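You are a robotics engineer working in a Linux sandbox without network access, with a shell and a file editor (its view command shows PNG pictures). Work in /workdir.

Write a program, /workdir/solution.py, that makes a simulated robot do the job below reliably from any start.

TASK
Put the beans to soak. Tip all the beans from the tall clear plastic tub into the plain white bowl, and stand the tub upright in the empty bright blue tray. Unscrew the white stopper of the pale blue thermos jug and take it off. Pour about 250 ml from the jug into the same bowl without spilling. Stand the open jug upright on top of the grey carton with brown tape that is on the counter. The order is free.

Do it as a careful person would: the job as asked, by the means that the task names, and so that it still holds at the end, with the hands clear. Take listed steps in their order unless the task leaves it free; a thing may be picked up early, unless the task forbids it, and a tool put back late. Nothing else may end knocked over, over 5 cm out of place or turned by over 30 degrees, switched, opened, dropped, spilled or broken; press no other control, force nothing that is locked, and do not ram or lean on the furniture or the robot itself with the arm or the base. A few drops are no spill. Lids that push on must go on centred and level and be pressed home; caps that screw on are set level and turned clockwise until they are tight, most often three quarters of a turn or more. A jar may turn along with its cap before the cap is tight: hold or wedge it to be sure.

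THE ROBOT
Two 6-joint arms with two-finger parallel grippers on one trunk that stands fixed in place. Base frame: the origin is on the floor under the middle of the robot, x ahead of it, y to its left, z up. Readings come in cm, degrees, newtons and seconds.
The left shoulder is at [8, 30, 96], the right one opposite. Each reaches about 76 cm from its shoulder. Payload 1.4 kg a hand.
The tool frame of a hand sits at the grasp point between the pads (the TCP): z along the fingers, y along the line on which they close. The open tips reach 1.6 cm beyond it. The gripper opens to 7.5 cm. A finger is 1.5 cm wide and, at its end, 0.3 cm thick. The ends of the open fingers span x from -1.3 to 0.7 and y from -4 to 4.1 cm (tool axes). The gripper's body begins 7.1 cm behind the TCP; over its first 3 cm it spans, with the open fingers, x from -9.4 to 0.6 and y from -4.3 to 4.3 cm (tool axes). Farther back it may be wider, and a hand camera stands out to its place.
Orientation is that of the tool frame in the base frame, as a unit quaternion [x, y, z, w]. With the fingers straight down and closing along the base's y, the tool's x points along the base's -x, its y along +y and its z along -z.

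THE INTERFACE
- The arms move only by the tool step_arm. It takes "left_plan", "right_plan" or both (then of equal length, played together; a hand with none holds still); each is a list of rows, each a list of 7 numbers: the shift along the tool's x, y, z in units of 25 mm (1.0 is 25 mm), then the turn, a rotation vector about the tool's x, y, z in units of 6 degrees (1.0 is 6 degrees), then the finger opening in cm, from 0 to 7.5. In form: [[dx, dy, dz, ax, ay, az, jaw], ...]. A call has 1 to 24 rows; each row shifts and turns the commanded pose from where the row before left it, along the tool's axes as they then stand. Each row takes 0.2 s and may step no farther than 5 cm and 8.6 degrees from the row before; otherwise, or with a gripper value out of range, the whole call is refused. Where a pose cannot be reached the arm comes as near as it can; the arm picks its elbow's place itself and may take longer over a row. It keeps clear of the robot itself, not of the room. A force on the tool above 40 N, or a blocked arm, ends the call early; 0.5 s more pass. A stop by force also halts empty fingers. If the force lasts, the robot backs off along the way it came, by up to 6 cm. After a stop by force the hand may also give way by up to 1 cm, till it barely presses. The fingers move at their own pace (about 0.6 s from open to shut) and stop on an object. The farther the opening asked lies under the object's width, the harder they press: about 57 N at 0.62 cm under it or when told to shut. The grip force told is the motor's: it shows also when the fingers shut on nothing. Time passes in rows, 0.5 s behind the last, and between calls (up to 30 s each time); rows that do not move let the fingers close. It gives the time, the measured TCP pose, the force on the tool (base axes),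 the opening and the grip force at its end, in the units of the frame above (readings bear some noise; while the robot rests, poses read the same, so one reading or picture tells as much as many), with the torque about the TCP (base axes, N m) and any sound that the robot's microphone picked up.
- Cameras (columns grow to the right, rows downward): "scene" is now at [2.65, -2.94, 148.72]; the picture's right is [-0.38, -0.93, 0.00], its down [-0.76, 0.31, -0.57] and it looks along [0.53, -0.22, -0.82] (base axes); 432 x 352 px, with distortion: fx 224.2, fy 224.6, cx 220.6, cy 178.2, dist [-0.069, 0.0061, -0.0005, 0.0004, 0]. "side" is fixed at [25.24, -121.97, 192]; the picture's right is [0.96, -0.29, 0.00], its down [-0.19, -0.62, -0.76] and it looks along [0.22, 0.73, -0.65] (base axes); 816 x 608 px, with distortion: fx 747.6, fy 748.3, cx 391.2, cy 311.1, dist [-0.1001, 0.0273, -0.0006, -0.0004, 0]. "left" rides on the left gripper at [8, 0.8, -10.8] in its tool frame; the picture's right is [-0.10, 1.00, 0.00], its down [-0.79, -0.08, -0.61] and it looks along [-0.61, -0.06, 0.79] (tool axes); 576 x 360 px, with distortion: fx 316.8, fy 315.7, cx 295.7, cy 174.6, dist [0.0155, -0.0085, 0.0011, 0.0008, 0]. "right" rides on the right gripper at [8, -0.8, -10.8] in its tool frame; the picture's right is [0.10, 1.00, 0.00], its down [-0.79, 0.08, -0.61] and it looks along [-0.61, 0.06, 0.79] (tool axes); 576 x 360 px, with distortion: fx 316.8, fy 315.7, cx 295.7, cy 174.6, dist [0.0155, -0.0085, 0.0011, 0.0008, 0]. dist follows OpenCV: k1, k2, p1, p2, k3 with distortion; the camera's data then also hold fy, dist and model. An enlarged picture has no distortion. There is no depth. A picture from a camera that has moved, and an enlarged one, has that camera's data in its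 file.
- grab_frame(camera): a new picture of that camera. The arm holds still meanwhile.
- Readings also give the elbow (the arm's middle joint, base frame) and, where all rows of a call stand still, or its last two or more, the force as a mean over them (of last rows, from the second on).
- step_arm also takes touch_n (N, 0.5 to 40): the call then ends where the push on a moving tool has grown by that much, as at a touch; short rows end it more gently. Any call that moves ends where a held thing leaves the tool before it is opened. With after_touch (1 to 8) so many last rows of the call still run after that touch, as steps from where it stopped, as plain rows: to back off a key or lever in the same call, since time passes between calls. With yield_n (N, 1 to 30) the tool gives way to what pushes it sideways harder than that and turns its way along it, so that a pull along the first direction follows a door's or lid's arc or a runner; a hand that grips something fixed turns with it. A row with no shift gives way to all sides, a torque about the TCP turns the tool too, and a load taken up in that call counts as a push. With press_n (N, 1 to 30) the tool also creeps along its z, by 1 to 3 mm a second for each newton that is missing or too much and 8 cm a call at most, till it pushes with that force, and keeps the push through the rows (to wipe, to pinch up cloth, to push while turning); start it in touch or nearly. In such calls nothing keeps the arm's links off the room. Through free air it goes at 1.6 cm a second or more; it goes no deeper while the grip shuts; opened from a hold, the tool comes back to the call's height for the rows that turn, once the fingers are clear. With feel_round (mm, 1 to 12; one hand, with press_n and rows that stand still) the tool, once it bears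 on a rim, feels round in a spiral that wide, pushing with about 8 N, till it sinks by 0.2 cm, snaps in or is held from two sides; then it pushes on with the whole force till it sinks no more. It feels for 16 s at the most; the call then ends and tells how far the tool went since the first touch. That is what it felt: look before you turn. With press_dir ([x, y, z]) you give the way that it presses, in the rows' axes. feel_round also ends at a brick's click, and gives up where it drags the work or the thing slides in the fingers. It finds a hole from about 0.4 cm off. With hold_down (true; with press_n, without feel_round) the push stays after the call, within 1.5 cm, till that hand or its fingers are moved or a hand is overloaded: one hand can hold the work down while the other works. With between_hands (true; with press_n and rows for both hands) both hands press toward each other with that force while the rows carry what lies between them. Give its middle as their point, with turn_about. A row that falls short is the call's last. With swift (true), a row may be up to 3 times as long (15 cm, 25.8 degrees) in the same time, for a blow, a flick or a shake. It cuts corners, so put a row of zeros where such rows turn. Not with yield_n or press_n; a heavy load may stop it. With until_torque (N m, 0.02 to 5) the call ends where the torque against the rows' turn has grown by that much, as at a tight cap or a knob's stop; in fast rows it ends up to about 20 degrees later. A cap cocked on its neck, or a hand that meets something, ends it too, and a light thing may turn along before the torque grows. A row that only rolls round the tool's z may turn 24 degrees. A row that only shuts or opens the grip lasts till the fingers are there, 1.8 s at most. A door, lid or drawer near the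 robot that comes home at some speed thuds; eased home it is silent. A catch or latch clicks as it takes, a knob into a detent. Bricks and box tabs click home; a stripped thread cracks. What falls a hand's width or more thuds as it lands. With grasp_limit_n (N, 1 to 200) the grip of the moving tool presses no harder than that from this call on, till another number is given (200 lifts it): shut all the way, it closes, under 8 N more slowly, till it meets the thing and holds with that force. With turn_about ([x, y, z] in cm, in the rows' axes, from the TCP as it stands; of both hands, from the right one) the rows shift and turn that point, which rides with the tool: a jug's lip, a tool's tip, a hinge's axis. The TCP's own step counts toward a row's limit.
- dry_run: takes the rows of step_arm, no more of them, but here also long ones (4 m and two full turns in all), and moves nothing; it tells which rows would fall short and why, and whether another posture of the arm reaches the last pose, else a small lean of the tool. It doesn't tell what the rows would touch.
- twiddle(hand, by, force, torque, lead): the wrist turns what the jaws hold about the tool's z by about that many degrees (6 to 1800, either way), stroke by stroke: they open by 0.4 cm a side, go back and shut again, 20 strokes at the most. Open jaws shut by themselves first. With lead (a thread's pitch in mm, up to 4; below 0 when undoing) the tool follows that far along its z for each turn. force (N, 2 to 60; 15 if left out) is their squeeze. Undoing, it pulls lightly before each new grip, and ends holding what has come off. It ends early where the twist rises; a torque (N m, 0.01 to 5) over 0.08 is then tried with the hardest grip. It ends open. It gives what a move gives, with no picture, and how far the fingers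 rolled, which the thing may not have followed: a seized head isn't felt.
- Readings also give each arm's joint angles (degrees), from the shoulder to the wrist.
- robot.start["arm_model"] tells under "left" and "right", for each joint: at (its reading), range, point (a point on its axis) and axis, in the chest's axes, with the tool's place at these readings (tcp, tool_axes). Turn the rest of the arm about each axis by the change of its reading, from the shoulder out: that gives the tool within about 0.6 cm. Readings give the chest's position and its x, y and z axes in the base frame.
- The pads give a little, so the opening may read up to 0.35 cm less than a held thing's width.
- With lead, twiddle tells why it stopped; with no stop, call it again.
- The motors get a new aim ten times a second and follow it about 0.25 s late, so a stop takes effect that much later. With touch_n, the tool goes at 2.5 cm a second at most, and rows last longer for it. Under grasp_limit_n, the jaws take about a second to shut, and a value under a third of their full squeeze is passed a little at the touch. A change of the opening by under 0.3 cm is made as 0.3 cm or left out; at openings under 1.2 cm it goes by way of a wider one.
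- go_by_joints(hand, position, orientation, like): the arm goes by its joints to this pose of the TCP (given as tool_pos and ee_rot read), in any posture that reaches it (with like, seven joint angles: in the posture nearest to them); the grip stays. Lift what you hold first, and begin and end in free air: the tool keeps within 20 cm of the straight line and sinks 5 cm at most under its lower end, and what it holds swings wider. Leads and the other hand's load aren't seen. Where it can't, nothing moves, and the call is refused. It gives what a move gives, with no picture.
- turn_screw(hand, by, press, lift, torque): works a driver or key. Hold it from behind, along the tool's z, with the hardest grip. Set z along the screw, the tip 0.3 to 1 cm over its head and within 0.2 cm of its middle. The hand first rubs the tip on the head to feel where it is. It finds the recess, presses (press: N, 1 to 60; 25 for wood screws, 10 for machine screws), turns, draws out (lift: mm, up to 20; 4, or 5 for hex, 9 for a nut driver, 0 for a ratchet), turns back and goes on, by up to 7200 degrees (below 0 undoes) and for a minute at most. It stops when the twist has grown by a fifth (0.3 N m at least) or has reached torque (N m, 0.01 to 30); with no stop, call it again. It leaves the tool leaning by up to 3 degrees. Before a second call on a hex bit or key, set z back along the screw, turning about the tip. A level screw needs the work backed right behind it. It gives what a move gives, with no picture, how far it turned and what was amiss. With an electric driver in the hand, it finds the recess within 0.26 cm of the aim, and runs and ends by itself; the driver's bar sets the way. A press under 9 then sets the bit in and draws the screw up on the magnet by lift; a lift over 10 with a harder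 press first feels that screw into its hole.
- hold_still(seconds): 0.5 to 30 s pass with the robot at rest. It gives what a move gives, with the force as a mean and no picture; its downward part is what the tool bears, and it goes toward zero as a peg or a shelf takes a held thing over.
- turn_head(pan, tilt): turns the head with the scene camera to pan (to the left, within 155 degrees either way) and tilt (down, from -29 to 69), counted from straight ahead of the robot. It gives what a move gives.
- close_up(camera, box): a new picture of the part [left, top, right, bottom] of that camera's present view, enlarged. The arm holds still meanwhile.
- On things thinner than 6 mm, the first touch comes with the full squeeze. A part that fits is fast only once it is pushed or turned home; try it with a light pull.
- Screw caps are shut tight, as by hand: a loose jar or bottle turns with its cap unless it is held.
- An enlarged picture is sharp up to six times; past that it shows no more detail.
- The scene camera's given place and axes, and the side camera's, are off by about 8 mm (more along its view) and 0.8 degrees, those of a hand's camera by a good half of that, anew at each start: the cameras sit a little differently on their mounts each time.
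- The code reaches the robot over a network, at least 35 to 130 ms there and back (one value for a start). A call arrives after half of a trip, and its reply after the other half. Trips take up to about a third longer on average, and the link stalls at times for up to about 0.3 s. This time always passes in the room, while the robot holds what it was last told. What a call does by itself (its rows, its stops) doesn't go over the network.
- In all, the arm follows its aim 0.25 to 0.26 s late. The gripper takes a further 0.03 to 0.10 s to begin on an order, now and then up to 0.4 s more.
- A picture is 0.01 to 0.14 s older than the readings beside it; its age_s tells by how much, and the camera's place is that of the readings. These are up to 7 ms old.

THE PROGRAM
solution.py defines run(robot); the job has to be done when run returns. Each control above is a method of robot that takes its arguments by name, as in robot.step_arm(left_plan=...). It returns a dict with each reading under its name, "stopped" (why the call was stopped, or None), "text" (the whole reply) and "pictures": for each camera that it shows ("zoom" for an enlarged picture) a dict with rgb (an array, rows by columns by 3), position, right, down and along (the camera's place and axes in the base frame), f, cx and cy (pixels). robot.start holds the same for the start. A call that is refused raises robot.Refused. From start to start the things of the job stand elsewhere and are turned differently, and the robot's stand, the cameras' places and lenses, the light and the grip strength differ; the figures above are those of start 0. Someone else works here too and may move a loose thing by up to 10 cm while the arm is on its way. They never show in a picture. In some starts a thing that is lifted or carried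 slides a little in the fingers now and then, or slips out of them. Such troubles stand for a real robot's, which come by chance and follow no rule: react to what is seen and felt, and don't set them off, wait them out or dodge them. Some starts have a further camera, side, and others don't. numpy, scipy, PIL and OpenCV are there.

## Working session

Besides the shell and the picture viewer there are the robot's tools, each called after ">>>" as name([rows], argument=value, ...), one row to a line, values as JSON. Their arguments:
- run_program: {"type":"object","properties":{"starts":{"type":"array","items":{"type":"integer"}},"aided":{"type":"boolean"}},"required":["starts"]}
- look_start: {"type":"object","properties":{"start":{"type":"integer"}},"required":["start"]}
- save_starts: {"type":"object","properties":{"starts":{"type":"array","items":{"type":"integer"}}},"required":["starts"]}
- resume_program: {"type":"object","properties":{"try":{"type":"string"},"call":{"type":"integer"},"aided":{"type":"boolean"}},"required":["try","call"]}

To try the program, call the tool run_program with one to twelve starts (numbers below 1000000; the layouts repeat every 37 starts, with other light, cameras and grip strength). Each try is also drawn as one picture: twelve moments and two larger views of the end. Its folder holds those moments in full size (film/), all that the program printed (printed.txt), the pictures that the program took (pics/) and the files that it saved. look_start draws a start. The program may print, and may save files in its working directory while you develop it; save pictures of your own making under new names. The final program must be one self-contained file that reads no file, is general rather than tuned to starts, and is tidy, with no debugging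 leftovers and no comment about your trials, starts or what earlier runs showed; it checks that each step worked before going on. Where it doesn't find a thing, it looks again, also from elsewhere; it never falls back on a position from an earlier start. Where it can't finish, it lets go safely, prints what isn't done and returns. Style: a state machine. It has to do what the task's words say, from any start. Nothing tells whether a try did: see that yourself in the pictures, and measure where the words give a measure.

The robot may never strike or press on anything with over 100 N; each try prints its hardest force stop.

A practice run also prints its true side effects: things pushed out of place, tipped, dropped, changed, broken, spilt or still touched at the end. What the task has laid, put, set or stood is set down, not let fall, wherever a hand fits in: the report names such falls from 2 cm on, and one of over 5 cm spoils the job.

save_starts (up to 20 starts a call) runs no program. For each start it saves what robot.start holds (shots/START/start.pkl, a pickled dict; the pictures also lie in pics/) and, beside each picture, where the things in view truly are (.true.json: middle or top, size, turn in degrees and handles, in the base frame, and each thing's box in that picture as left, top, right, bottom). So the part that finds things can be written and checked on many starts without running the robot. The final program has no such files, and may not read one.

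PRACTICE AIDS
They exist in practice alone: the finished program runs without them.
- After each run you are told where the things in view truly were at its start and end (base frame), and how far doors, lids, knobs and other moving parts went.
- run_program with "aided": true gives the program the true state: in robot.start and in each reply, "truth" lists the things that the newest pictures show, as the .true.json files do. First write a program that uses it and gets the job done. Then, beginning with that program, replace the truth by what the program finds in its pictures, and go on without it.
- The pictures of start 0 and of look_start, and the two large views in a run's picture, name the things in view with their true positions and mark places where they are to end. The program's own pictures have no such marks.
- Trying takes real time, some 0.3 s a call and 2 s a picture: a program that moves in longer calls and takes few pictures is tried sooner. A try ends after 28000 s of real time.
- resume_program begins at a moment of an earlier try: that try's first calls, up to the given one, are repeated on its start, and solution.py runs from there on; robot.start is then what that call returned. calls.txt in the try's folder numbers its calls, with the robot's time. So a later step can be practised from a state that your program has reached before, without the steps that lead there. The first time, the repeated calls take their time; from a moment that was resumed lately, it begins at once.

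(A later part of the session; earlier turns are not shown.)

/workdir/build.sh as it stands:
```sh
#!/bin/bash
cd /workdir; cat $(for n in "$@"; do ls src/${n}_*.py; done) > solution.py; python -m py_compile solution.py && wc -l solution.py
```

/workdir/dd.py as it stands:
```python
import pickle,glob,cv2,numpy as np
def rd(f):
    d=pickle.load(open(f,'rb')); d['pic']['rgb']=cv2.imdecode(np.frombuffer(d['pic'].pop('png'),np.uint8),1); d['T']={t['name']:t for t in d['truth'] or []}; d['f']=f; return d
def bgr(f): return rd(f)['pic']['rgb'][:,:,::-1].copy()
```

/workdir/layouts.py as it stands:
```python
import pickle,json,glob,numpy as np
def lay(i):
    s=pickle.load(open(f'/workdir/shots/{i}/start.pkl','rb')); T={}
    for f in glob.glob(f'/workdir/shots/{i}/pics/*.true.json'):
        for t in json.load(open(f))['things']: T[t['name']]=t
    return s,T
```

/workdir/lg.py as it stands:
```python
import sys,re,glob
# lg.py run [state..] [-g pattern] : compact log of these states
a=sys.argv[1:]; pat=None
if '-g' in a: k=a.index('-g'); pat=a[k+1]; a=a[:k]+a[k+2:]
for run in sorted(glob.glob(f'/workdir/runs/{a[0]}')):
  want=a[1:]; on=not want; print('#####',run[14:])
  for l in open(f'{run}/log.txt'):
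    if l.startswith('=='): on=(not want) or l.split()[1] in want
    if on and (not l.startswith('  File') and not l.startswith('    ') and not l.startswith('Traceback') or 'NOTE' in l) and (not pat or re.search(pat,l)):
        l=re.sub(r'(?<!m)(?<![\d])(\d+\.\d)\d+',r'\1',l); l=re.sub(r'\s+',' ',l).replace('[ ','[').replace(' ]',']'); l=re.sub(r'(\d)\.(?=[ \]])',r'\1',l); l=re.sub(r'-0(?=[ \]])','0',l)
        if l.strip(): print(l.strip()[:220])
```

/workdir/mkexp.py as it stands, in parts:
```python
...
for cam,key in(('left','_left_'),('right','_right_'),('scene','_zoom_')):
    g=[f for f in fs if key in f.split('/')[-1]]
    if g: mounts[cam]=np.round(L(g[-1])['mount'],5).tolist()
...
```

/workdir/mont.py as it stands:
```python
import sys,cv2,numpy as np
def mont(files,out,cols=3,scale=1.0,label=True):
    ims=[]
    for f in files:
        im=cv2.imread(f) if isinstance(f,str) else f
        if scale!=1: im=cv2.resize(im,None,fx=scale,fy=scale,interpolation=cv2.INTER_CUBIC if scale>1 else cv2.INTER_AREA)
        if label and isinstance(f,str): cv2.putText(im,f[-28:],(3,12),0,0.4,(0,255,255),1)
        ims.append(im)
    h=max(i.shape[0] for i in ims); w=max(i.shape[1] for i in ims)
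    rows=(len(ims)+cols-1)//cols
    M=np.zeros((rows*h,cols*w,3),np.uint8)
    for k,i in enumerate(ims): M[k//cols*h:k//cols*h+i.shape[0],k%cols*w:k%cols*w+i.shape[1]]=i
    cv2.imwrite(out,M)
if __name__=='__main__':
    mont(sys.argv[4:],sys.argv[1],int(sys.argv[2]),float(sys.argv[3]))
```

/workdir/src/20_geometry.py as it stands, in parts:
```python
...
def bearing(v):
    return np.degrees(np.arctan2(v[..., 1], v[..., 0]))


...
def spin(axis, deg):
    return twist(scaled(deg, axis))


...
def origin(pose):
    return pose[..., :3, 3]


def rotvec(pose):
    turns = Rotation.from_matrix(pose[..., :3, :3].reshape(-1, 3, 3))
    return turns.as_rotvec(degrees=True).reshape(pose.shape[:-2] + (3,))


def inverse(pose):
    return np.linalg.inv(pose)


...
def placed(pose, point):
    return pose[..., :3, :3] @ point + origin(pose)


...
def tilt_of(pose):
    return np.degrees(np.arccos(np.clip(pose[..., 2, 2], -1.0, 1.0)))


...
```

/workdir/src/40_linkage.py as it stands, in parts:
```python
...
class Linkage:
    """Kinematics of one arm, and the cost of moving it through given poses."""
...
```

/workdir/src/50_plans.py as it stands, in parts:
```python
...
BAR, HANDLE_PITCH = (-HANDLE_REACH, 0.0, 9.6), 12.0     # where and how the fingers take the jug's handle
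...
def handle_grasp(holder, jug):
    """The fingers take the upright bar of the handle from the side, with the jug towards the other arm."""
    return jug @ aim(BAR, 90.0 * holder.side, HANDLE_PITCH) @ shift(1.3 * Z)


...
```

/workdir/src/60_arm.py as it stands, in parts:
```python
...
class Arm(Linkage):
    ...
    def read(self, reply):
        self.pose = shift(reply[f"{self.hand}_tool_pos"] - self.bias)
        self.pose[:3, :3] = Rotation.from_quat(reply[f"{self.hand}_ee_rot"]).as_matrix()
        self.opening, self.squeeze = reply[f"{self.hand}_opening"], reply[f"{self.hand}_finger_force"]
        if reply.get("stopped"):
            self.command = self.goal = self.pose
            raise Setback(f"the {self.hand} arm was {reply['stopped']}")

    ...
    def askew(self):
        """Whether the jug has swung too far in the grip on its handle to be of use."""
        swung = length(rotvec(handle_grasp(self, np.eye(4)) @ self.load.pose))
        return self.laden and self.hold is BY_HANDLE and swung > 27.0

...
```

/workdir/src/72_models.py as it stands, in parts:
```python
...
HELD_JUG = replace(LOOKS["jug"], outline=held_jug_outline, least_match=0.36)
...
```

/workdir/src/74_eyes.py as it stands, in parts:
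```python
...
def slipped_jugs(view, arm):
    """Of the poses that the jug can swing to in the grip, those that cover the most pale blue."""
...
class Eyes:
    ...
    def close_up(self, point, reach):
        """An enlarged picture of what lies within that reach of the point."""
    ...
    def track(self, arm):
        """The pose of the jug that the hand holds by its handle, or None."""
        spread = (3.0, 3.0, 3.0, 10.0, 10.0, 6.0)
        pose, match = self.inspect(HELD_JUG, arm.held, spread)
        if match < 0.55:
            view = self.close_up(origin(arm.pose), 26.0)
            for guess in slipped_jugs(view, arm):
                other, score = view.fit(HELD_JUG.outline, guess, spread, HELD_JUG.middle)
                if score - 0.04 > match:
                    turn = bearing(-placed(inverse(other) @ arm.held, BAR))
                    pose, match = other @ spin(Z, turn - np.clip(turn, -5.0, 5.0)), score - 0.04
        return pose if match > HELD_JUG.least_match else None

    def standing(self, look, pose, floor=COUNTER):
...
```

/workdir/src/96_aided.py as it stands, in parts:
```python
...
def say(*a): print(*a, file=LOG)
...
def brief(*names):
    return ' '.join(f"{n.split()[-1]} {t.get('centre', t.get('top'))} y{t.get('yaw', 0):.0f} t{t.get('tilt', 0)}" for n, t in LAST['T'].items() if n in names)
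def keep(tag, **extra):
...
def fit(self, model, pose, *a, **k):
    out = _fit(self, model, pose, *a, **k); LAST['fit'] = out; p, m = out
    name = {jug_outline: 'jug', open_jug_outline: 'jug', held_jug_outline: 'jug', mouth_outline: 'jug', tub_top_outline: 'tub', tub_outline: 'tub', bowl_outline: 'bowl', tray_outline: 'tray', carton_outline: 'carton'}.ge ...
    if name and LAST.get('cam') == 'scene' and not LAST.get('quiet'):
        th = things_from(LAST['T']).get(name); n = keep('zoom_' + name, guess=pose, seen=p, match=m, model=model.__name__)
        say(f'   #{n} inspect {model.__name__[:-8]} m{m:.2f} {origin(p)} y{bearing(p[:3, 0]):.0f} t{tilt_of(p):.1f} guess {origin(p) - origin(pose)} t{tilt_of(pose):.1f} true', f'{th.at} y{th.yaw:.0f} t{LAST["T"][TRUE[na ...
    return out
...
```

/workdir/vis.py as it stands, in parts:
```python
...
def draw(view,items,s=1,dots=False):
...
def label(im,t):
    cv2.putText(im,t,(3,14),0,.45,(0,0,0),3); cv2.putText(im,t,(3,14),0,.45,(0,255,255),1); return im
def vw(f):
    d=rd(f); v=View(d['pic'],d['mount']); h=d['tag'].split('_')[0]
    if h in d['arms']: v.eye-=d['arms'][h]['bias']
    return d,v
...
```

```bash
cd /workdir; python lg.py 027_start14 | head -24 | cut -c1-150; cat > /tmp/e.py <<'E'
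exec(open('/workdir/vis.py').read())
ims=[]
for run in ('026_start14','027_start14'):
  for f in sorted(glob.glob(f'/workdir/runs/{run}/data/*zoom_jug*')):
    n=int(f.split('/')[-1][:3])
    if n not in (5,6,11,35,37,42): continue
    d,v=vw(f)
    a=d['arms']['left']
    r=rotvec(handle_grasp(Linkage('left'),np.eye(4))@inverse(a['pose'])@d['seen']); print(run,n,np.round(r),round(d['match'],2),'bar dir',bearing(-placed(inverse(d['seen']),placed(a['pose'],-1.3*Z))))
    ims.append(label(draw(v,[(d['seen'],open_jug_outline,(0,0,255))]),f'{run[:3]} {n}'))
mont(ims,'/tmp/m.png',3)
E
python /tmp/e.py
```

```text
##### 027_start14
== pour_water 1 t0 real 6
#2 inspect held_jug m0.78 [46.2 17.9 87.4] y-116 t1.4 guess [0 -0.1 -0.3] t2.5 true [44.7 18 87.3] y-117 t1
#3 inspect bowl m0.97 [43.9 -7.9 84.6] y169 t1.4 guess [0.4 -0.2 -0.4] t0.0 true [42.8 -7.5 85] y-153 t0
[4 388] l travel at [52.3 26.8 101.4] err [0.1 -0.7 1.7] [-3 -1 -1] W 14.4 op 3.7 F 3
!! SETBACK pour_water Setback('the jug slips in the fingers')
== recover 4 t388 real 15
== pour_water 6 t390 real 19
#4 inspect held_jug m0.67 [47.3 17.7 90.3] y-110 t9.7 guess [1 0.3 -0.7] t2.9 true [48 16.5 89.4] y-100 t14
#5 inspect bowl m0.97 [43.8 -7.8 84.7] y169 t1.3 guess [0.3 -0.1 -0.3] t0.0 true [42.8 -7.5 85] y-153 t0
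[18 400] l travel at [53.5 12 112.4] err [-0.5 0.2 0.3] [0 1 0] W 14.4 op 1.4 F 51
[19 401] l settle at [53.9 11.9 112.3] err [-0.2 0.1 0.2] [0 0 0] W 14.4 op 1.4 F 50
#6 inspect held_jug m0.56 [54.6 15.4 95.5] y-107 t56.7 guess [0.6 -0.1 -1.9] t59.8 true [49.7 5.1 93.2] y-89 t58
#7 inspect bowl m0.94 [43.8 -7.8 84.7] y170 t1.2 guess [0.3 -0.2 -0.3] t0.0 true [42.8 -7.5 85] y-153 t0
#8 inspect bowl m0.86 [43.4 -7.7 85] y169 t0.0 guess [-0.1 0 0] t0.0 true [42.8 -7.5 85] y-153 t0
!! SETBACK pour_water ZeroDivisionError('division by zero')
ZeroDivisionError: division by zero
026_start14 5 [-22.   6.  55.] 0.7 bar dir -15.305322308276475
026_start14 6 [-20.  -1.  16.] 0.71 bar dir 20.348354861720427
026_start14 11 [-25.   3.  30.] 0.63 bar dir 7.674981078448096
026_start14 35 [-37.   9.  36.] 0.66 bar dir -13.633644611567842
026_start14 37 [-37.  12.  43.] 0.54 bar dir 11.784903013429874
026_start14 42 [-36.  16.  54.] 0.6 bar dir 4.503576133889451
027_start14 6 [-15.  -2.  14.] 0.56 bar dir 2.214133654818017
```

```bash
cd /workdir; python - <<'E'
def sub(path, old, new, count=1):
    s=open(path).read(); assert old in s, (path, old[:60]); open(path,'w').write(s.replace(old,new,count))
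sub('src/74_eyes.py','''            for guess in slipped_jugs(view, arm):
                other, score = view.fit(HELD_JUG.outline, guess, spread, HELD_JUG.middle)
                if score - 0.04 > match:
                    turn = bearing(-placed(inverse(other) @ arm.held, BAR))
                    pose, match = other @ spin(Z, turn - np.clip(turn, -5.0, 5.0)), score - 0.04
        return pose if match > HELD_JUG.least_match else None
''','''            for guess in slipped_jugs(view, arm):
                other, score = view.fit(HELD_JUG.outline, guess, spread, HELD_JUG.middle)
                if score - 0.04 > match:
                    pose, match = other, score - 0.04
        turn = bearing(-placed(inverse(pose) @ arm.held, BAR))      # the handle has to be at the fingers
        return pose @ spin(Z, turn - np.clip(turn, -6.0, 6.0)) if match > HELD_JUG.least_match else None
''')
sub('src/60_arm.py','swung > 27.0','swung > 25.0')
E
head -3 runs/026_start14/calls.txt; grep -n -E "^(47[3-8]|8[5-9]) " runs/026_start14/calls.txt; tail -1 runs/026_start14/calls.txt
python mkexp.py 026_start14 36 let_go "job.take_tub = lambda: None; job.done['water'] = True; job.eyes.bare = lambda at, r: (at[:, 0] > 34) & (at[:, 1] < 50)"; cat >> src/97_exp.py <<'E'
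def EXP(job, arm):
    job.eyes.close_up(origin(arm.pose), 26.0); say('   #%d' % keep('zoom_hop', guess=arm.held), 'want', round(float(tilt_of(arm.held))), brief('thermos jug'))
E
./build.sh 10 20 30 40 50 60 70 72 74 80 95 96 97; grep -o "'mounts': {'[a-z]*" src/97_exp.py
```

```text
1 5.6 s step_arm
2 7.7 s step_arm
3 13.3 s step_arm
85:85 78.6 s go_by_joints
86:86 80.0 s step_arm
87:87 81.3 s step_arm
88:88 82.7 s step_arm
89:89 87.3 s step_arm
473:473 453.6 s go_by_joints
474:474 454.4 s go_by_joints
475:475 455.3 s go_by_joints
476:476 455.4 s close_up
477:477 457.0 s hold_still
478:478 458.1 s hold_still
617 605.6 s hold_still
1993 solution.py
'mounts': {'scene
```

```bash
cd /workdir; sed -i "s|    g=\[f for f in fs if key in f.split('/')\[-1\]\]|    g=[f for f in sorted(glob.glob('runs/020_'+run[4:]+'/data/*'))+fs if key in f.split('/')[-1]]|" mkexp.py
python mkexp.py 026_start14 36 let_go "job.take_tub = lambda: None; job.done['water'] = True; job.eyes.bare = lambda at, r: (at[:, 0] > 34) & (at[:, 1] < 50)"; cat >> src/97_exp.py <<'E'
def EXP(job, arm):
    job.eyes.close_up(origin(arm.pose), 26.0); say('   #%d' % keep('zoom_hop', guess=arm.held), 'want', round(float(tilt_of(arm.held))), brief('thermos jug'))
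E
./build.sh 10 20 30 40 50 60 70 72 74 80 95 96 97; grep -o "'mounts': {'[a-z]*" src/97_exp.py
```

```text
1993 solution.py
'mounts': {'left
```

>>> resume_program(try="026_start14", call=478, aided=true)

```text
start 14: the program ran to its end; ended at 653 s after 204 calls; force stops 0; side effects: none; picture: runs/028_start14/film.png
truly, at the start (base frame, cm): bean tub middle [37.0, -28.8, 90.5], turned 117.0 degrees; noodle bowl middle [42.8, -7.5, 89.2], turned -153.0 degrees; blue tray top [79.4, -7.9, 85.3], turned -171.0 degrees; thermos jug middle [44.3, 18.2, 97.1], turned -135.0 degrees; spare straw carton middle [70.9, 38.1, 89.5], turned 57.0 degrees; kettle switch middle [61.6, -40.2, 88.8], turned to 0.0 degrees (shut 0.0, open 14.0); tool drawer middle [50.6, -33.8, 70.4], slid to 0.0 (shut 0.0, open 33.0); kettle base middle [72.6, -38.3, 86.1], turned -110.0 degrees; kettle middle [71.5, -41.3, 96.4], turned -110.0 degrees; thermos stopper middle [46.4, 20.3, 109.3], turned -135.0 degrees; stock drawer middle [50.6, 22.7, 70.4], slid to 0.0 (shut 0.0, open 33.0); kettle lid middle [72.5, -38.7, 106.5], turned to -0.0 degrees (shut 0.0, open 82.0); blue tray middle [79.4, -7.9, 88.7], turned -171.0 degrees
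truly, at the end (base frame, cm): bean tub middle [37.0, -28.8, 90.5], turned 117.0 degrees; noodle bowl middle [42.8, -7.5, 89.2], turned -153.0 degrees; blue tray top [79.4, -7.9, 85.3], turned -171.0 degrees; thermos jug middle [71.2, 40.0, 106.0], turned 134.0 degrees; spare straw carton middle [70.9, 38.1, 89.5], turned 57.0 degrees; thermos stopper middle [39.5, -50.7, 87.3], turned -163.0 degrees
truly, parts that move: kettle switch turns from 0 (shut) to 14 (open) degrees: 0 at the start, 0 to 0 on the way, 0 at the end; tool drawer slides from 0 (shut) to 330 (open) mm: 0 at the start, 0 to 0 on the way, 0 at the end; stock drawer slides from 0 (shut) to 330 (open) mm: 0 at the start, 0 to 0 on the way, 0 at the end; kettle lid turns from 0 (shut) to 82 (open) degrees: -0 at the start, -0 to -0 on the way, -0 at the end; spray bottle trigger turns from 0 (shut) to 20 (open) degrees: -0 at the start, -0 to -0 on the way, -0 at the end; large egg box lid turns from 0 (shut) to 170 (open) degrees: -0 at the start, -0 to -0 on the way, -0 at the end; three key slides from 0 (shut) to 2 (open) mm: -0 at the start, -0 to -0 on the way, -0 at the end; add key slides from 0 (shut) to 2 (open) mm: -0 at the start, -0 to -0 on the way, -0 at the end
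let_go: the jug does not come upright
Not done: the beans are not all in the bowl
Not done: the tub does not stand in the tray
```

```bash
cd /workdir; python lg.py 028_start14 let_go recover | cut -c1-140 | head -70; cat > /tmp/e.py <<'E'
exec(open('/workdir/vis.py').read())
ims=[]
for f in sorted(glob.glob(f'/workdir/runs/028_start14/data/*zoom_hop*')):
    d,v=vw(f); ims.append(label(draw(v,[(d['guess'],open_jug_outline,(0,0,255))],0.6),f[-16:]))
mont(ims,'/tmp/m.png',6)
E
python /tmp/e.py
```

```text
##### 028_start14
== let_go 1 t0 real 865
#2 inspect held_jug m0.67 [65.9 36.6 98.6] y-47 t16.5 guess [-1.5 -0.8 0.5] t15.7 true [69.4 37.4 97.9] y-55 t17
[12 470] l travel at [48.4 59.3 104.7] err [-0.3 -0.4 -0.4] [-1 1 0] W 9.7 op 1.5 F 50
[12 470] l weigh at [48.4 59.3 104.7] err [-0.3 -0.4 -0.4] [-1 1 0] W 9.7 op 1.5 F 50
#3 inspect held_jug m0.57 [51 51.6 91.9] y-18 t44.5 guess [-0.7 2.5 -2.2] t42.4 true [57.7 58.5 89.3] y-5 t46
[19 476] l travel at [48.4 58 104.4] err [-0.1 -0.3 -0.1] [-1 1 0] W 9.7 op 1.5 F 50
[19 476] l weigh at [48.4 58 104.4] err [-0.1 -0.3 -0.1] [-1 1 0] W 9.7 op 1.5 F 50
[33 488] l land at [48.7 58.6 102.2] err [0 -0.1 0] [0 0 0] W 0.0 op 1.5 F 50
NOTE 34 step_arm left joints allow a turn about the tool's z of: [110.0, -120.0]
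[34 489] l set_jaw at [48.7 58.6 102.2] err [0 0 0] [0 0 0] W 0.0 op 1.5 F 11
[35 491] l glide at [47.3 57.7 102.2] err [0.6 0.4 1] [1 -2 0] W 0.0 op 1.5 F 10
#5 want 34 jug [53.0, 56.2, 99.5] y171 t49
[39 494] l glide at [45.4 57 102.1] err [0.5 0.6 1.5] [2 -2 1] W 0.0 op 1.5 F 10
#6 want 26 jug [51.8, 55.6, 99.7] y174 t44
[41 495] l glide at [43.7 56.2 101.8] err [0.5 0.7 2] [2 -3 1] W 0.0 op 1.5 F 10
#7 want 18 jug [50.5, 55.1, 99.8] y176 t39
[43 497] l glide at [42.3 55.5 101.3] err [0.6 0.9 2.6] [3 -4 1] W 0.0 op 1.5 F 10
#8 want 10 jug [49.4, 54.6, 99.8] y177 t34
[45 498] l glide at [40.8 55 100.7] err [0.6 1.1 3.2] [4 -5 1] W 0.0 op 1.5 F 10
#9 want 1 jug [48.3, 54.2, 99.7] y178 t29
[47 499] l glide at [39.5 54.7 100] err [0.6 1.5 4] [5 -6 2] W 0.0 op 1.5 F 10
#10 want 8 jug [47.3, 53.9, 99.5] y178 t25
[49 500] l relax at [39.5 54.8 100.1] err [0 0 0.2] [0 0 0] W 0.0 op 1.5 F 11
[50 502] l set_jaw at [39.5 54.8 100.1] err [0 0.1 0.2] [0 0 0] W 0.0 op 1.5 F 50
#11 inspect held_jug m0.40 [46.6 51.3 90.7] y-17 t2.6 guess [-3.2 -0.3 0.9] t8.1 true [50.3 53.8 87.4] y-2 t25
#12 inspect held_jug m0.44 [50.6 54.3 88.4] y-8 t4.4 guess [0.1 1.3 0.1] t5.3 true [50.3 53.8 87.4] y-2 t25
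#13 inspect held_jug m0.65 [45.8 50.7 88.7] y-9 t24.5 guess [0.8 0.4 -0.7] t32.7 true [50.3 53.8 87.4] y-2 t25
#14 inspect held_jug m0.60 [44.7 49.9 89.7] y-10 t22.6 guess [-4.1 -2.1 -2.5] t7.9 true [50.3 53.8 87.4] y-2 t25
#15 inspect held_jug m0.65 [46.6 51.2 88.4] y8 t21.8 guess [-1.5 -4.3 2.1] t7.9 true [50.3 53.8 87.4] y-2 t25
#16 inspect held_jug m0.41 [35.1 42.2 104.4] y-65 t76.0 guess [0.3 0.3 0.2] t70.1 true [50.3 53.8 87.4] y-2 t25
!! SETBACK let_go Setback('the jug does not come upright')
== recover 52 t502 real 974
== let_go 54 t508 real 981
#17 inspect held_jug m0.66 [45.6 50.6 88.8] y-1 t25.2 guess [-1 -0.6 0.4] t21.8 true [50.3 53.8 87.4] y-2 t25
[64 518] l travel at [46.5 53.4 111.4] err [0.3 0 3.6] [3 -5 -1] W 11.8 op 1.5 F 50
[66 519] l weigh at [46.1 53.4 108.2] err [-0.1 -0.1 0.4] [0 0 0] W 7.6 op 1.5 F 50
#18 inspect held_jug m0.36 [47.1 52.3 93.3] y-21 t31.3 guess [-1.9 4.5 -0.7] t33.0 true [51.5 51 89.4] y-28 t64
#19 inspect held_jug m0.59 [40.9 49.8 94.8] y6 t67.5 guess [-0.1 -2.9 -0.9] t77.7 true [51.6 51 89.4] y-28 t64
#20 inspect held_jug m0.63 [40.1 49.8 94.2] y-30 t62.0 guess [-1.3 0.8 -0.2] t65.2 true [51.6 51 89.4] y-28 t64
#21 inspect held_jug m0.58 [43.9 52.8 89.9] y8 t51.6 guess [-1.7 -0.5 -1.4] t40.2 true [51.6 51 89.4] y-28 t64
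#22 inspect held_jug m0.43 [30.2 43 104.2] y-107 t55.5 guess [-2 1.2 -2.1] t52.7 true [51.6 51 89.4] y-28 t64
#23 inspect held_jug m0.28 [51.4 46.6 109.5] y-80 t72.0 guess [-1.3 4.1 3] t72.3 true [51.6 51 89.4] y-28 t64
[72 526] l travel at [49.1 55.6 107.9] err [-0.6 -0.2 -0.7] [-1 2 0] W 7.6 op 1.5 F 50
[73 527] l weigh at [49.3 55.6 108] err [-0.5 -0.1 -0.6] [-1 2 0] W 8.1 op 1.5 F 50
[87 539] l land at [50 55.8 106] err [0 0 0] [0 0 0] W 0.0 op 1.5 F 50
[88 540] l set_jaw at [50 55.8 106] err [0 0 0] [0 0 0] W 0.0 op 1.5 F 11
[89 542] l glide at [46.7 54.8 106.5] err [0.5 0 0.8] [1 -2 0] W 0.0 op 1.5 F 10
#24 want 50 jug [52.5, 53.7, 99.3] y175 t53
[91 544] l glide at [43.2 54 106.3] err [0.6 0 1.3] [1 -2 0] W 0.0 op 1.5 F 11
#25 want 39 jug [50.1, 53.2, 99.8] y178 t43
[93 546] l glide at [39.8 53.4 105.6] err [0.7 0.2 1.8] [2 -3 -1] W 0.0 op 1.5 F 11
#26 want 28 jug [47.8, 52.7, 100.0] y180 t34
[95 547] l glide at [36.7 52.7 104.4] err [0.7 0.3 2.4] [3 -3 0] W 0.0 op 1.5 F 10
#27 want 17 jug [45.5, 52.2, 99.7] y-180 t25
[97 549] l glide at [33.4 51.9 100.1] err [0.2 0.2 0.4] [1 -1 0] W 0.0 op 1.5 F 11
#28 want 10 jug [43.3, 51.7, 97.9] y-177 t6
[99 551] l glide at [31.8 51.5 98.5] err [0.9 0.4 1.8] [4 -2 -1] W 0.0 op 1.5 F 11
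#29 want 5 jug [41.7, 50.9, 97.1] y-180 t1
[101 552] l relax at [31.9 51.4 98.6] err [0.1 -0.1 0.1] [0 0 -1] W 0.0 op 1.5 F 10
[102 553] l set_jaw at [31.9 51.5 98.6] err [0.1 -0.1 0.1] [1 0 0] W 0.0 op 1.5 F 50
#30 inspect held_jug m0.80 [46.4 52.1 85.3] y-4 t3.3 guess [3 1.3 -1.9] t5.5 true [44.7 50.9 85] y0 t0
[104 555] l relax at [33.5 51.9 97.5] err [0 0 0] [0 0 0] W 0.0 op 1.5 F 50
[105 556] l release at [33.5 51.9 97.5] err [0 0 0] [0 0 0] W 0.0 op 5.0 F 0
[106 558] l glide at [29.2 51.3 97.7] err [0.2 0.2 0.2] [0 0 0] W 0.0 op 5.0 F 0
[107 560] l glide at [24.7 50.4 98.4] err [0.1 0.1 -0.1] [0 0 0] W 0.0 op 5.0 F 0
[108 562] l travel at [15.2 61.9 111.8] err [0.2 -0.1 -0.2] [0 0 -1] W 0.0 op 5.0 F 0
[109 563] l hop at [15.1 61.9 111.9] err [0.1 -0.1 -0.1] [0 0 0] W 0.0 op 5.0 F 0
```

```bash
cd /workdir; ls; wc -l src/*; cat build.sh; cat src/80_job.py
```

```text
__pycache__
build.sh
dd.py
dev.py
fake.py
layouts.py
lg.py
mkexp.py
mont.py
moved.py
old
pics
runs
shots
solution.py
src
start0
summ.py
t_cues.py
t_fing.py
t_gauge.py
t_knob.py
t_neck.py
t_plan.py
t_shape.py
t_track.py
t_tub.py
t_tub2.py
t_unfold.py
t_water.py
t_wide.py
t_yaw.py
vis.py
    39 src/10_head.py
   138 src/20_geometry.py
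    94 src/30_room.py
   137 src/40_linkage.py
   245 src/50_plans.py
   177 src/60_arm.py
   129 src/70_view.py
   176 src/72_models.py
   234 src/74_eyes.py
   475 src/80_job.py
     9 src/95_truth.py
   113 src/96_aided.py
    27 src/97_exp.py
    94 src/kin.py
  2087 total
#!/bin/bash
cd /workdir; cat $(for n in "$@"; do ls src/${n}_*.py; done) > solution.py; python -m py_compile solution.py && wc -l solution.py
# ---------------------------------------------------------------- the job

PLACES = vector(*grid(np.arange(COUNTER_EDGE + 2.0, 101.0, 1.5), np.arange(-90.0, 75.0, 1.5), [COUNTER]))
STEPS = {"stopper": "the stopper is not off the jug", "water": "the bowl does not hold the water",
         "jug": "the jug does not stand on the carton", "beans": "the beans are not all in the bowl",
         "tub": "the tub does not stand in the tray"}
MOST_SETBACKS = 7           # for each errand: the survey, the jug and the tub
HINGE_SQUEEZE = 8.0         # so light that the jug's handle can turn between the fingers
THREAD_TURN = 400.0         # the stopper stays in its thread for at least this turn


class Job:
    """The state machine. Each state does one step, checks it, and returns the next state."""

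    def __init__(self, robot):
        self.robot = robot
        self.arms = Arm(robot, "left"), Arm(robot, "right")
        self.holder = self.turner = self.tipper = None
        self.eyes = Eyes(robot)
        self.things = {}
        self.done = dict.fromkeys(STEPS, False)
        self.errand, self.failed = "survey", None
        self.setbacks, self.visits = Counter(), Counter()
        self.unscrewed = 0.0

    def run(self):
        state = self.unfold
        while state:
            self.visits[state] += 1
            try:
                state = state()
            except (Setback, self.robot.Refused) as setback:
                print(f"{state.__name__}: {setback}")
                self.failed = state
                self.setbacks.update((self.errand, state))
                state = self.recover if self.setbacks[self.errand] <= MOST_SETBACKS + 3 else None
        for step, complaint in STEPS.items():
            if not self.done[step]:
                print("Not done:", complaint)

    # ------------------------------------------------------------ keeping track of the things

    def look_of(self, name):
        return OPEN_JUG if name == "jug" and self.done["stopper"] else LOOKS[name]

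    def solids(self, arm, *skip):
        """What the arm has to keep clear of: the things but those named, the clutter, and the other arm."""
        found = [s for name, thing in self.things.items() if name not in skip for s in solids_of(name, thing)]
        for other in self.arms:
            if other is not arm and not other.parked:
                found += other.as_solids(other.pose, other.opening)
        return found + self.eyes.clutter

    def round_about(self, name):
        at = self.things[name].at
        return at + vector(*grid(*[np.arange(-13.5, 13.6, 1.5)] * 2, [0.0]))

    def seek(self, name, places):
        pose = self.eyes.search(self.look_of(name), places)
        if pose is None:
            raise Setback(f"the {name} is not to be seen")
        return pose

    def locate(self, name):
        """Find a thing in plain view anew, round the place where it was."""
        pose = self.seek(name, self.round_about(name))
        self.things[name] = self.eyes.standing(self.look_of(name), pose, self.things[name].at[2])
        return self.things[name]

    def refresh(self, name):
        """Look whether a thing, which may be partly hidden, has been moved; if so, note its new place."""
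        look, old = self.look_of(name), self.things[name]
        staying = self.eyes.inspect(look, old.pose, (1.2, 1.2, 1.0, 2.0, 2.0, 3.0))[1]
        if staying > 0.75:
            return False
        self.eyes.glance()
        pose, match = self.eyes.scan(look, self.round_about(name))
        moved = match > max(staying + 0.13, look.least_match)
        if moved:
            self.things[name] = self.eyes.standing(look, pose, old.at[2])
        return moved

    def confirm(self, name):
        if self.refresh(name):
            raise Setback(f"the {name} has been moved")

    def watch(self, arm):
        """Look at the jug in the hand. A small offset of its handle is the arm's error; the rest has slipped."""
        seen = self.eyes.track(arm)
        if seen is not None:
            offset = placed(seen, BAR) - placed(arm.held, BAR)
            arm.correct(offset / max(length(offset) / 2.0, 1.0))
            arm.load.pose = inverse(arm.pose) @ seen
        return seen is not None

    def check_jug(self, arm):
        if not self.watch(arm):
            raise Setback("the jug is not to be seen in the hand")
        arm.check_grip()

    def tub_in_tray(self):
        pose, match = self.eyes.inspect(TUB_TOP, self.things["tub"].pose, (4.0, 4.0, 2.0, 3.0, 3.0, 0.0))
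        foot = self.eyes.standing(TUB_TOP, pose).at
        return match > TUB_TOP.least_match and within(self.things["tray"], TRAY_FLOOR, foot)

    def regauge(self, arm):
        """Note how the tub now sits in the fingers, as the hand's camera sees it."""
        arm.check_grip()
        seen = self.eyes.sight(arm, arm.held, 2.0)
        if seen is not None:
            arm.load.pose = inverse(arm.pose) @ seen

    # ------------------------------------------------------------ shared moves

    def steer(self, arm, grasp, reach):
        """Correct the arm by what its own camera sees. Gives the grasp, rolled to fit where the fit is tight."""
        pose, middle = self.things[arm.hold.thing].pose, arm.hold.middle
        seen = self.eyes.sight(arm, pose, reach)
        if seen is None:
            raise Setback(f"the {arm.hand} hand does not see the {arm.hold.thing}")
        arm.correct(placed(pose, middle) - placed(seen, middle))
        ahead = heading(yaw_of(grasp))
        roll = dot(rotvec(seen @ inverse(pose)), ahead) if arm.hold is BY_SIDES else 0.0
        return about(origin(grasp), spin(ahead, np.clip(roll, -6.0, 6.0))) @ grasp

    def close_in(self, arm, grasp, stops):
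        """Bring the open hand to the grasp, steering at each stop (how far back next, and how far to search)."""
        for back, reach in stops:
            arm.settle(0.4, 2)
            arm.glide(backed(self.steer(arm, grasp, reach), back), 1.2)
        for attempt in range(4):
            arm.settle()
            goal = self.steer(arm, grasp, 1.5)
            if length(origin(arm.pose) - origin(goal)) < arm.hold.slack * (1.0 + attempt / 3.0):
                return
            arm.hop(goal)
        raise Setback(f"the {arm.hand} hand does not get round the {arm.hold.thing}")

    def reach_for(self, arm, hold, grasp):
        arm.jaw = hold.jaw
        arm.travel(backed(grasp, *STAND_OFF), self.solids(arm))
        if not any(other.hold for other in self.arms):
            self.confirm(hold.thing)
        arm.hold = hold
        self.close_in(arm, grasp, [(5.5, 4.0), (0.0, 2.0)])

    def pinch_knob(self, arm):
        """Shut the hand on the knob. A narrow grip has only its top, a wide one has the jug's neck."""
        arm.set_jaw(0.0)
        for _ in range(2):
            if 2 * KNOB_RADIUS - 0.25 < arm.opening < BY_KNOB.openings[1]:
                break
            rise = 0.7 if arm.opening > 2 * KNOB_RADIUS else -0.5
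            arm.set_jaw(WIDE_JAW)
            arm.hop(shift(rise * Z) @ arm.goal)
            arm.settle(0.25)
            arm.set_jaw(0.0)
        arm.check_grip()
        arm.relax()

    def right_jug(self, arm):
        """Stand the jug on the counter, however it hangs in the hand."""
        for rise in (5.0, 3.0):
            self.watch(arm)
            tools, jugs = plan_righting(arm, arm.load, origin(arm.held), self.solids(arm), self.eyes.bare)
            arm.travel(shift(rise * Z) @ tools[0], self.solids(arm))
            arm.weigh()
        arm.land(tools[0])
        arm.set_jaw(0.0, HINGE_SQUEEZE)
        for tool, jug in zip(tools[1:], jugs[1:]):
            arm.glide(tool, 0.8)
            arm.load.pose = inverse(tool) @ jug
            EXP(self, arm)
        arm.relax()
        arm.set_jaw(0.0)
        if self.watch(arm) and tilt_of(arm.held) > 15.0:
            arm.load.weight = JUG_WEIGHT - WANTED_ML / 200.0
            raise Setback("the jug does not come upright")

    def withdraw(self, arm):
        """Open the hand, note where its load is left, and go home."""
        if arm.load.name:
            at = origin(arm.held)
            on_carton = within(self.things["carton"], CARTON_SIZE, at)
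            floor = COUNTER + (CARTON_SIZE[2] if on_carton else 0.0)
            self.things[arm.load.name] = Thing(vector(at[0], at[1], floor), float(bearing(arm.held[:3, 0])))
            arm.load = NO_LOAD
        if arm.hold:
            arm.relax()
            arm.release()
            way_out, arm.hold = stations(arm.goal, *arm.hold.way_out), None
            for pose in way_out[1:]:
                arm.glide(pose, 1.0)
        if not arm.parked:
            arm.trim = np.zeros(6)
            arm.travel(arm.home, self.solids(arm))
            arm.correct(arm.bias)
            arm.hop(arm.home)

    # ------------------------------------------------------------ states: finding out what to do

    def unfold(self):
        for arm in self.arms:
            self.eyes.calibrate(arm)
            arm.unfold()
        return self.survey

    def survey(self):
        """Find all things, and choose the hand that reaches both the bowl and the carton with the jug."""
        poses = {name: self.seek(name, PLACES) for name in LOOKS}
        correction = self.eyes.level(origin(np.stack(list(poses.values()))))
        self.eyes.glance()
        self.things = {name: self.eyes.standing(LOOKS[name], correction @ pose) for name, pose in poses.items()}
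        self.eyes.chart(self.things)
        costs = []
        for arm in self.arms:
            load, solids = jug_load(np.eye(4), handle_grasp(arm, np.eye(4))), self.solids(arm, "jug")
            lighter = replace(load, weight=JUG_WEIGHT - WANTED_ML / 100.0)
            costs.append(pour_options(arm, load, self.things["bowl"], solids, self.eyes.wide.eye)[1].min()
                         + carton_options(arm, lighter, self.things["carton"], solids)[1].min())
        self.holder, self.turner = self.arms[::1 if costs[0] < costs[1] + 0.3 else -1]
        return self.choose

    def review(self):
        """With the hands clear, look how everything stands."""
        if self.errand == "jug":
            jug = self.locate("jug")
            self.done["stopper"] = self.eyes.is_open(jug)
            self.done["jug"] = jug.at[2] > COUNTER + 1.0 and within(self.things["carton"], CARTON_SIZE, jug.at, 3.0)
        else:
            self.done["tub"] = self.tub_in_tray()
        if not self.done["tub"]:
            for name in ("bowl", "tray", "tub") + (() if self.done["jug"] else ("carton",)):
                self.refresh(name)
        return self.choose

    def choose(self):
        """The water goes first, as it is measured in the empty bowl."""
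        for errand, state in (("jug", self.turn_jug), ("tub", self.take_tub)):
            if not self.done[errand] and self.setbacks[errand] < MOST_SETBACKS and self.visits[state] < 12:
                self.errand = errand
                return state
        return None

    def recover(self):
        """Try the step twice more with what is still well in the hand; else let go and take a fresh look."""
        for arm in self.arms:
            arm.feel()
        carrying = any(arm.laden and not arm.askew for arm in self.arms)
        repeatable = (self.stow_stopper, self.pour_water, self.place_jug, self.tip_beans, self.check_beans,
                      self.place_tub)
        hopeful = self.setbacks[self.failed] % 3 and self.setbacks[self.errand] < MOST_SETBACKS
        return self.failed if carrying and hopeful and self.failed in repeatable else self.let_go

    def let_go(self):
        """Put down what is still in the hands, and clear them away."""
        for arm in sorted(self.arms, key=lambda arm: arm is self.holder):
            if arm.laden and arm.hold is BY_HANDLE:
                self.right_jug(arm)
            elif arm.laden:
                goal = arm.load.tool_at(arm.source)
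                arm.travel(shift(2.5 * Z) @ goal, self.solids(arm, "jug"))
                arm.land(goal)
            self.withdraw(arm)
        if self.setbacks[self.errand] > MOST_SETBACKS:
            return None if self.errand == "survey" else self.choose
        return self.survey if self.errand == "survey" else self.review

    # ------------------------------------------------------------ states: the jug

    def turn_jug(self):
        """Carry the jug by its knob until one hand can take its handle and the other its stopper."""
        arm, jug, solids = self.holder, self.things["jug"], self.solids(self.holder, "jug")
        if self.done["stopper"] or hold_cost(arm, self.turner, jug.at[None], np.array([jug.yaw]), solids)[0] < 1.2:
            return self.hold_jug
        grasp, path = plan_jug_move(arm, self.turner, jug, solids, self.eyes.bare)
        self.reach_for(arm, BY_KNOB, grasp)
        self.pinch_knob(arm)
        arm.lift(jug_load(jug.pose, arm.pose, 10.0), 2.5)
        arm.weigh()
        for pose in path[1:]:
            arm.check_grip()
            arm.glide(arm.load.tool_at(shift(2.5 * Z) @ pose), 3.0, 6.0)
            arm.source = pose
        arm.land(arm.load.tool_at(path[-1]))
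        self.withdraw(arm)
        return self.review

    def hold_jug(self):
        arm = self.holder
        self.reach_for(arm, BY_HANDLE, handle_grasp(arm, self.things["jug"].pose))
        arm.set_jaw(0.0)
        arm.check_grip()
        arm.relax(3)
        return self.lift_jug if self.done["stopper"] else self.unscrew

    def unscrew(self):
        """Turn the stopper stroke by stroke, in the end with a pull, until it comes up."""
        arm, jug = self.turner, self.things["jug"]
        pitch, first, last = plan_strokes(arm, jug.at, self.solids(arm, "jug") + solids_of("jug", jug)[3:])
        start, drift = (first + last) / 2, np.zeros(3)
        self.reach_for(arm, BY_KNOB, knob_grasp(jug.at, start, pitch))
        for _ in range(round(1100.0 / (last - first))):
            self.pinch_knob(arm)
            self.holder.feel()
            gripped, anchor = arm.pose, placed(inverse(self.holder.pose), origin(arm.pose))
            self.unscrewed += last - start
            pull = 2.5 if self.unscrewed > THREAD_TURN else 0.5
            t = fractions(math.ceil((last - start) / 6.0))
            turning = shift(jug.at + scaled(t, drift + pull * Z)) @ spin(Z, t * (last - start)) @ shift(-jug.at)
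            arm.follow(turning @ gripped)
            if self.stopper_rise(anchor) > 1.3:
                arm.glide(shift(1.5 * Z) @ turning[-3] @ gripped, 0.5)
                if self.stopper_rise(anchor) > 2.4 and arm.opening > BY_KNOB.openings[0]:
                    arm.source = shift(jug.at + (KNOB_TOP - STOPPER_HEIGHT) * Z)
                    arm.load = Load("stopper", inverse(gripped) @ arm.source, STOPPER_POINTS)
                    arm.glide(shift(2.5 * Z) @ arm.goal, 0.8)
                    return self.stow_stopper
            drift += (origin(arm.pose) - origin(arm.goal)) * (1.0, 1.0, 0.0)
            start = first
            arm.relax(2)
            arm.set_jaw(WIDE_JAW)
            arm.glide(backed(knob_grasp(jug.at, last, pitch), 3.0, 1.8))
            arm.follow(backed(knob_grasp(jug.at, last + fractions(12) * (first - last), pitch), 3.0, 1.8))
            arm.glide(backed(knob_grasp(jug.at, first, pitch), 3.0, 0.5))
            self.close_in(arm, knob_grasp(jug.at, first, pitch), [(0.0, 2.0)])
        raise Setback("the stopper does not come loose")

    def stopper_rise(self, anchor):
        """How far the turning hand has risen over the anchor, a point that rides with the holding hand."""
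        self.holder.feel()
        return origin(self.turner.pose)[2] - placed(self.holder.pose, anchor)[2]

    def stow_stopper(self):
        arm = self.turner
        arm.check_grip()
        goal = plan_stopper_place(arm, arm.load, self.solids(arm), self.eyes.bare)
        arm.travel(backed(goal, 0.0, 5.0), self.solids(arm))
        arm.check_grip()
        arm.land(goal)
        self.withdraw(arm)
        self.done["stopper"] = self.eyes.is_open(self.things["jug"])
        if not self.done["stopper"]:
            raise Setback("the stopper is still in the jug")
        return self.lift_jug

    def lift_jug(self):
        arm = self.holder
        for name in ("bowl", "carton"):
            self.refresh(name)
        arm.lift(jug_load(self.things.pop("jug").pose, arm.pose, 10.0), 3.0)
        arm.weigh()
        return self.place_jug if self.done["water"] else self.pour_water

    def pour_water(self):
        arm = self.holder
        self.check_jug(arm)
        self.refresh("bowl")
        bowl = self.things["bowl"]
        paths, costs = pour_options(arm, arm.load, bowl, self.solids(arm), self.eyes.wide.eye)
        jugs = paths[cheapest(costs, "the jug does not reach the bowl")] @ arm.load.pose
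        arm.travel(arm.load.tool_at(shift(2.0 * Z) @ jugs[0]), self.solids(arm))
        arm.settle(0.5, 2)
        self.check_jug(arm)
        self.confirm("bowl")
        self.meter(arm, bowl, shift(self.eyes.bowl_view(bowl)[1] - bowl.at) @ jugs)
        self.robot.hold_still(seconds=3.0)
        water = self.eyes.water_in(bowl)
        if water < WANTED_ML - 25.0:
            raise Setback(f"only {water:.0f} ml are in the bowl")
        print(f"The bowl holds {water:.0f} ml.")
        self.done["water"] = True
        return self.place_jug

    def meter(self, arm, bowl, jugs):
        """Tilt the jug through its poses, ever more slowly, till what still runs will be enough; then tilt it back."""
        def tilted(deg):
            k = min(np.searchsorted(JUG_TILTS, deg, "right"), len(jugs) - 1)
            t = (deg - JUG_TILTS[k - 1]) / (JUG_TILTS[k] - JUG_TILTS[k - 1])
            return arm.load.tool_at(blend(jugs[k - 1], jugs[k], np.array([t]))[0])

        tilt, weight = JUG_TILTS[0], arm.load.weight
        before = last = water = self.eyes.water_in(bowl)
        try:
            while water + 1.1 * (water - last) < WANTED_ML and tilt < JUG_TILTS[-1]:
                if water < before + 20.0:
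                    tilt += np.interp(tilt, (70.0, 86.0), (7.0, 1.3))
                else:
                    tilt += 1.0 if water < 0.45 * WANTED_ML else 0.4
                arm.follow([tilted(tilt)])
                if 77.0 < tilt < 82.0:
                    self.check_jug(arm)
                last, water = water, self.eyes.water_in(bowl)
                arm.load.weight = weight - (water - before) / 100.0
        finally:
            for deg in np.linspace(tilt, JUG_TILTS[0], 6)[1:] if arm.laden and not arm.askew else ():
                arm.hop(tilted(deg))

    def place_jug(self):
        arm = self.holder
        self.check_jug(arm)
        for rise in (6.0, 4.0):
            tools, costs = carton_options(arm, arm.load, self.things["carton"], self.solids(arm))
            costs += length(origin(tools) - origin(arm.pose)) / 50.0
            goal = tools[cheapest(costs, "the jug does not reach the carton")] @ arm.load.pose
            arm.travel(arm.load.tool_at(shift(rise * Z) @ goal), self.solids(arm))
            arm.weigh()
            arm.settle(0.5, 2)
            self.check_jug(arm)
        self.confirm("carton")
        arm.land(arm.load.tool_at(goal))
        self.withdraw(arm)
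        return self.review

    # ------------------------------------------------------------ states: the tub

    def take_tub(self):
        tub, solids = self.locate("tub"), self.solids(None, "tub")
        uses = [lambda arm, load: tipping_options(arm, load, self.things["bowl"], solids),
                lambda arm, load: tray_options(arm, load, self.things["tray"], self.solids(arm, "tub", "tray"))]
        arm, grasp = plan_tub_grasp(self.arms, tub, uses, solids)
        self.tipper = arm
        self.reach_for(arm, BY_SIDES, grasp)
        arm.set_jaw(0.0)
        arm.check_grip()
        arm.relax()
        load = tub_load(shift(self.things.pop("tub").at) @ spin(Z, yaw_of(arm.pose)), arm.pose)
        arm.correct(arm.bias * (0.6, 0.6, 0.0))         # much of it comes from nudging the tub, and holds only here
        arm.lift(load, 5.0)
        return self.place_tub if self.done["beans"] else self.tip_beans

    def tip_beans(self):
        arm = self.tipper
        self.regauge(arm)
        paths, costs = tipping_options(arm, arm.load, self.things["bowl"], self.solids(arm))
        path = paths[cheapest(costs, "the tub does not reach the bowl")] @ arm.load.pose
        arm.travel(arm.load.tool_at(shift(1.5 * Z) @ path[0]), self.solids(arm))
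        self.regauge(arm)
        self.confirm("bowl")
        tools = arm.load.tool_at(path)
        arm.glide(tools[0])
        arm.settle(0.4, 2)
        arm.follow(blend(tools[:-1], tools[1:], fractions(6)).reshape(-1, 4, 4))
        arm.follow(tools[[-2, -2, -1, -1, -1] * 3])
        arm.load.weight = 0.3
        arm.follow(blend(tools[:0:-1], tools[-2::-1], fractions(2)).reshape(-1, 4, 4))
        return self.check_beans

    def check_beans(self):
        """Show the inside of the tub to the head camera, and look for the heap in the bowl."""
        arm = self.tipper
        tools, costs = showing_options(arm, arm.load, self.eyes.wide.eye, self.solids(arm))
        arm.travel(tools[cheapest(costs, "the tub cannot be shown")], self.solids(arm))
        self.regauge(arm)
        self.done["beans"] = not self.eyes.beans_in_tub(arm.held)
        return self.place_tub if self.done["beans"] or self.visits[self.tip_beans] > 3 else self.tip_beans

    def place_tub(self):
        arm = self.tipper
        self.refresh("tray")
        paths, costs = tray_options(arm, arm.load, self.things["tray"], self.solids(arm, "tray"))
        path = paths[cheapest(costs, "the tub does not reach the tray")] @ arm.load.pose
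        arm.travel(arm.load.tool_at(path[0]), self.solids(arm))
        arm.settle(0.4, 2)
        self.regauge(arm)
        self.confirm("tray")
        arm.glide(arm.load.tool_at(path[1]))
        arm.land(arm.load.tool_at(path[2]))
        self.withdraw(arm)
        self.done["beans"] &= self.eyes.beans_in_bowl(self.things["bowl"])
        return self.review


def run(robot):
    Job(robot).run()
```

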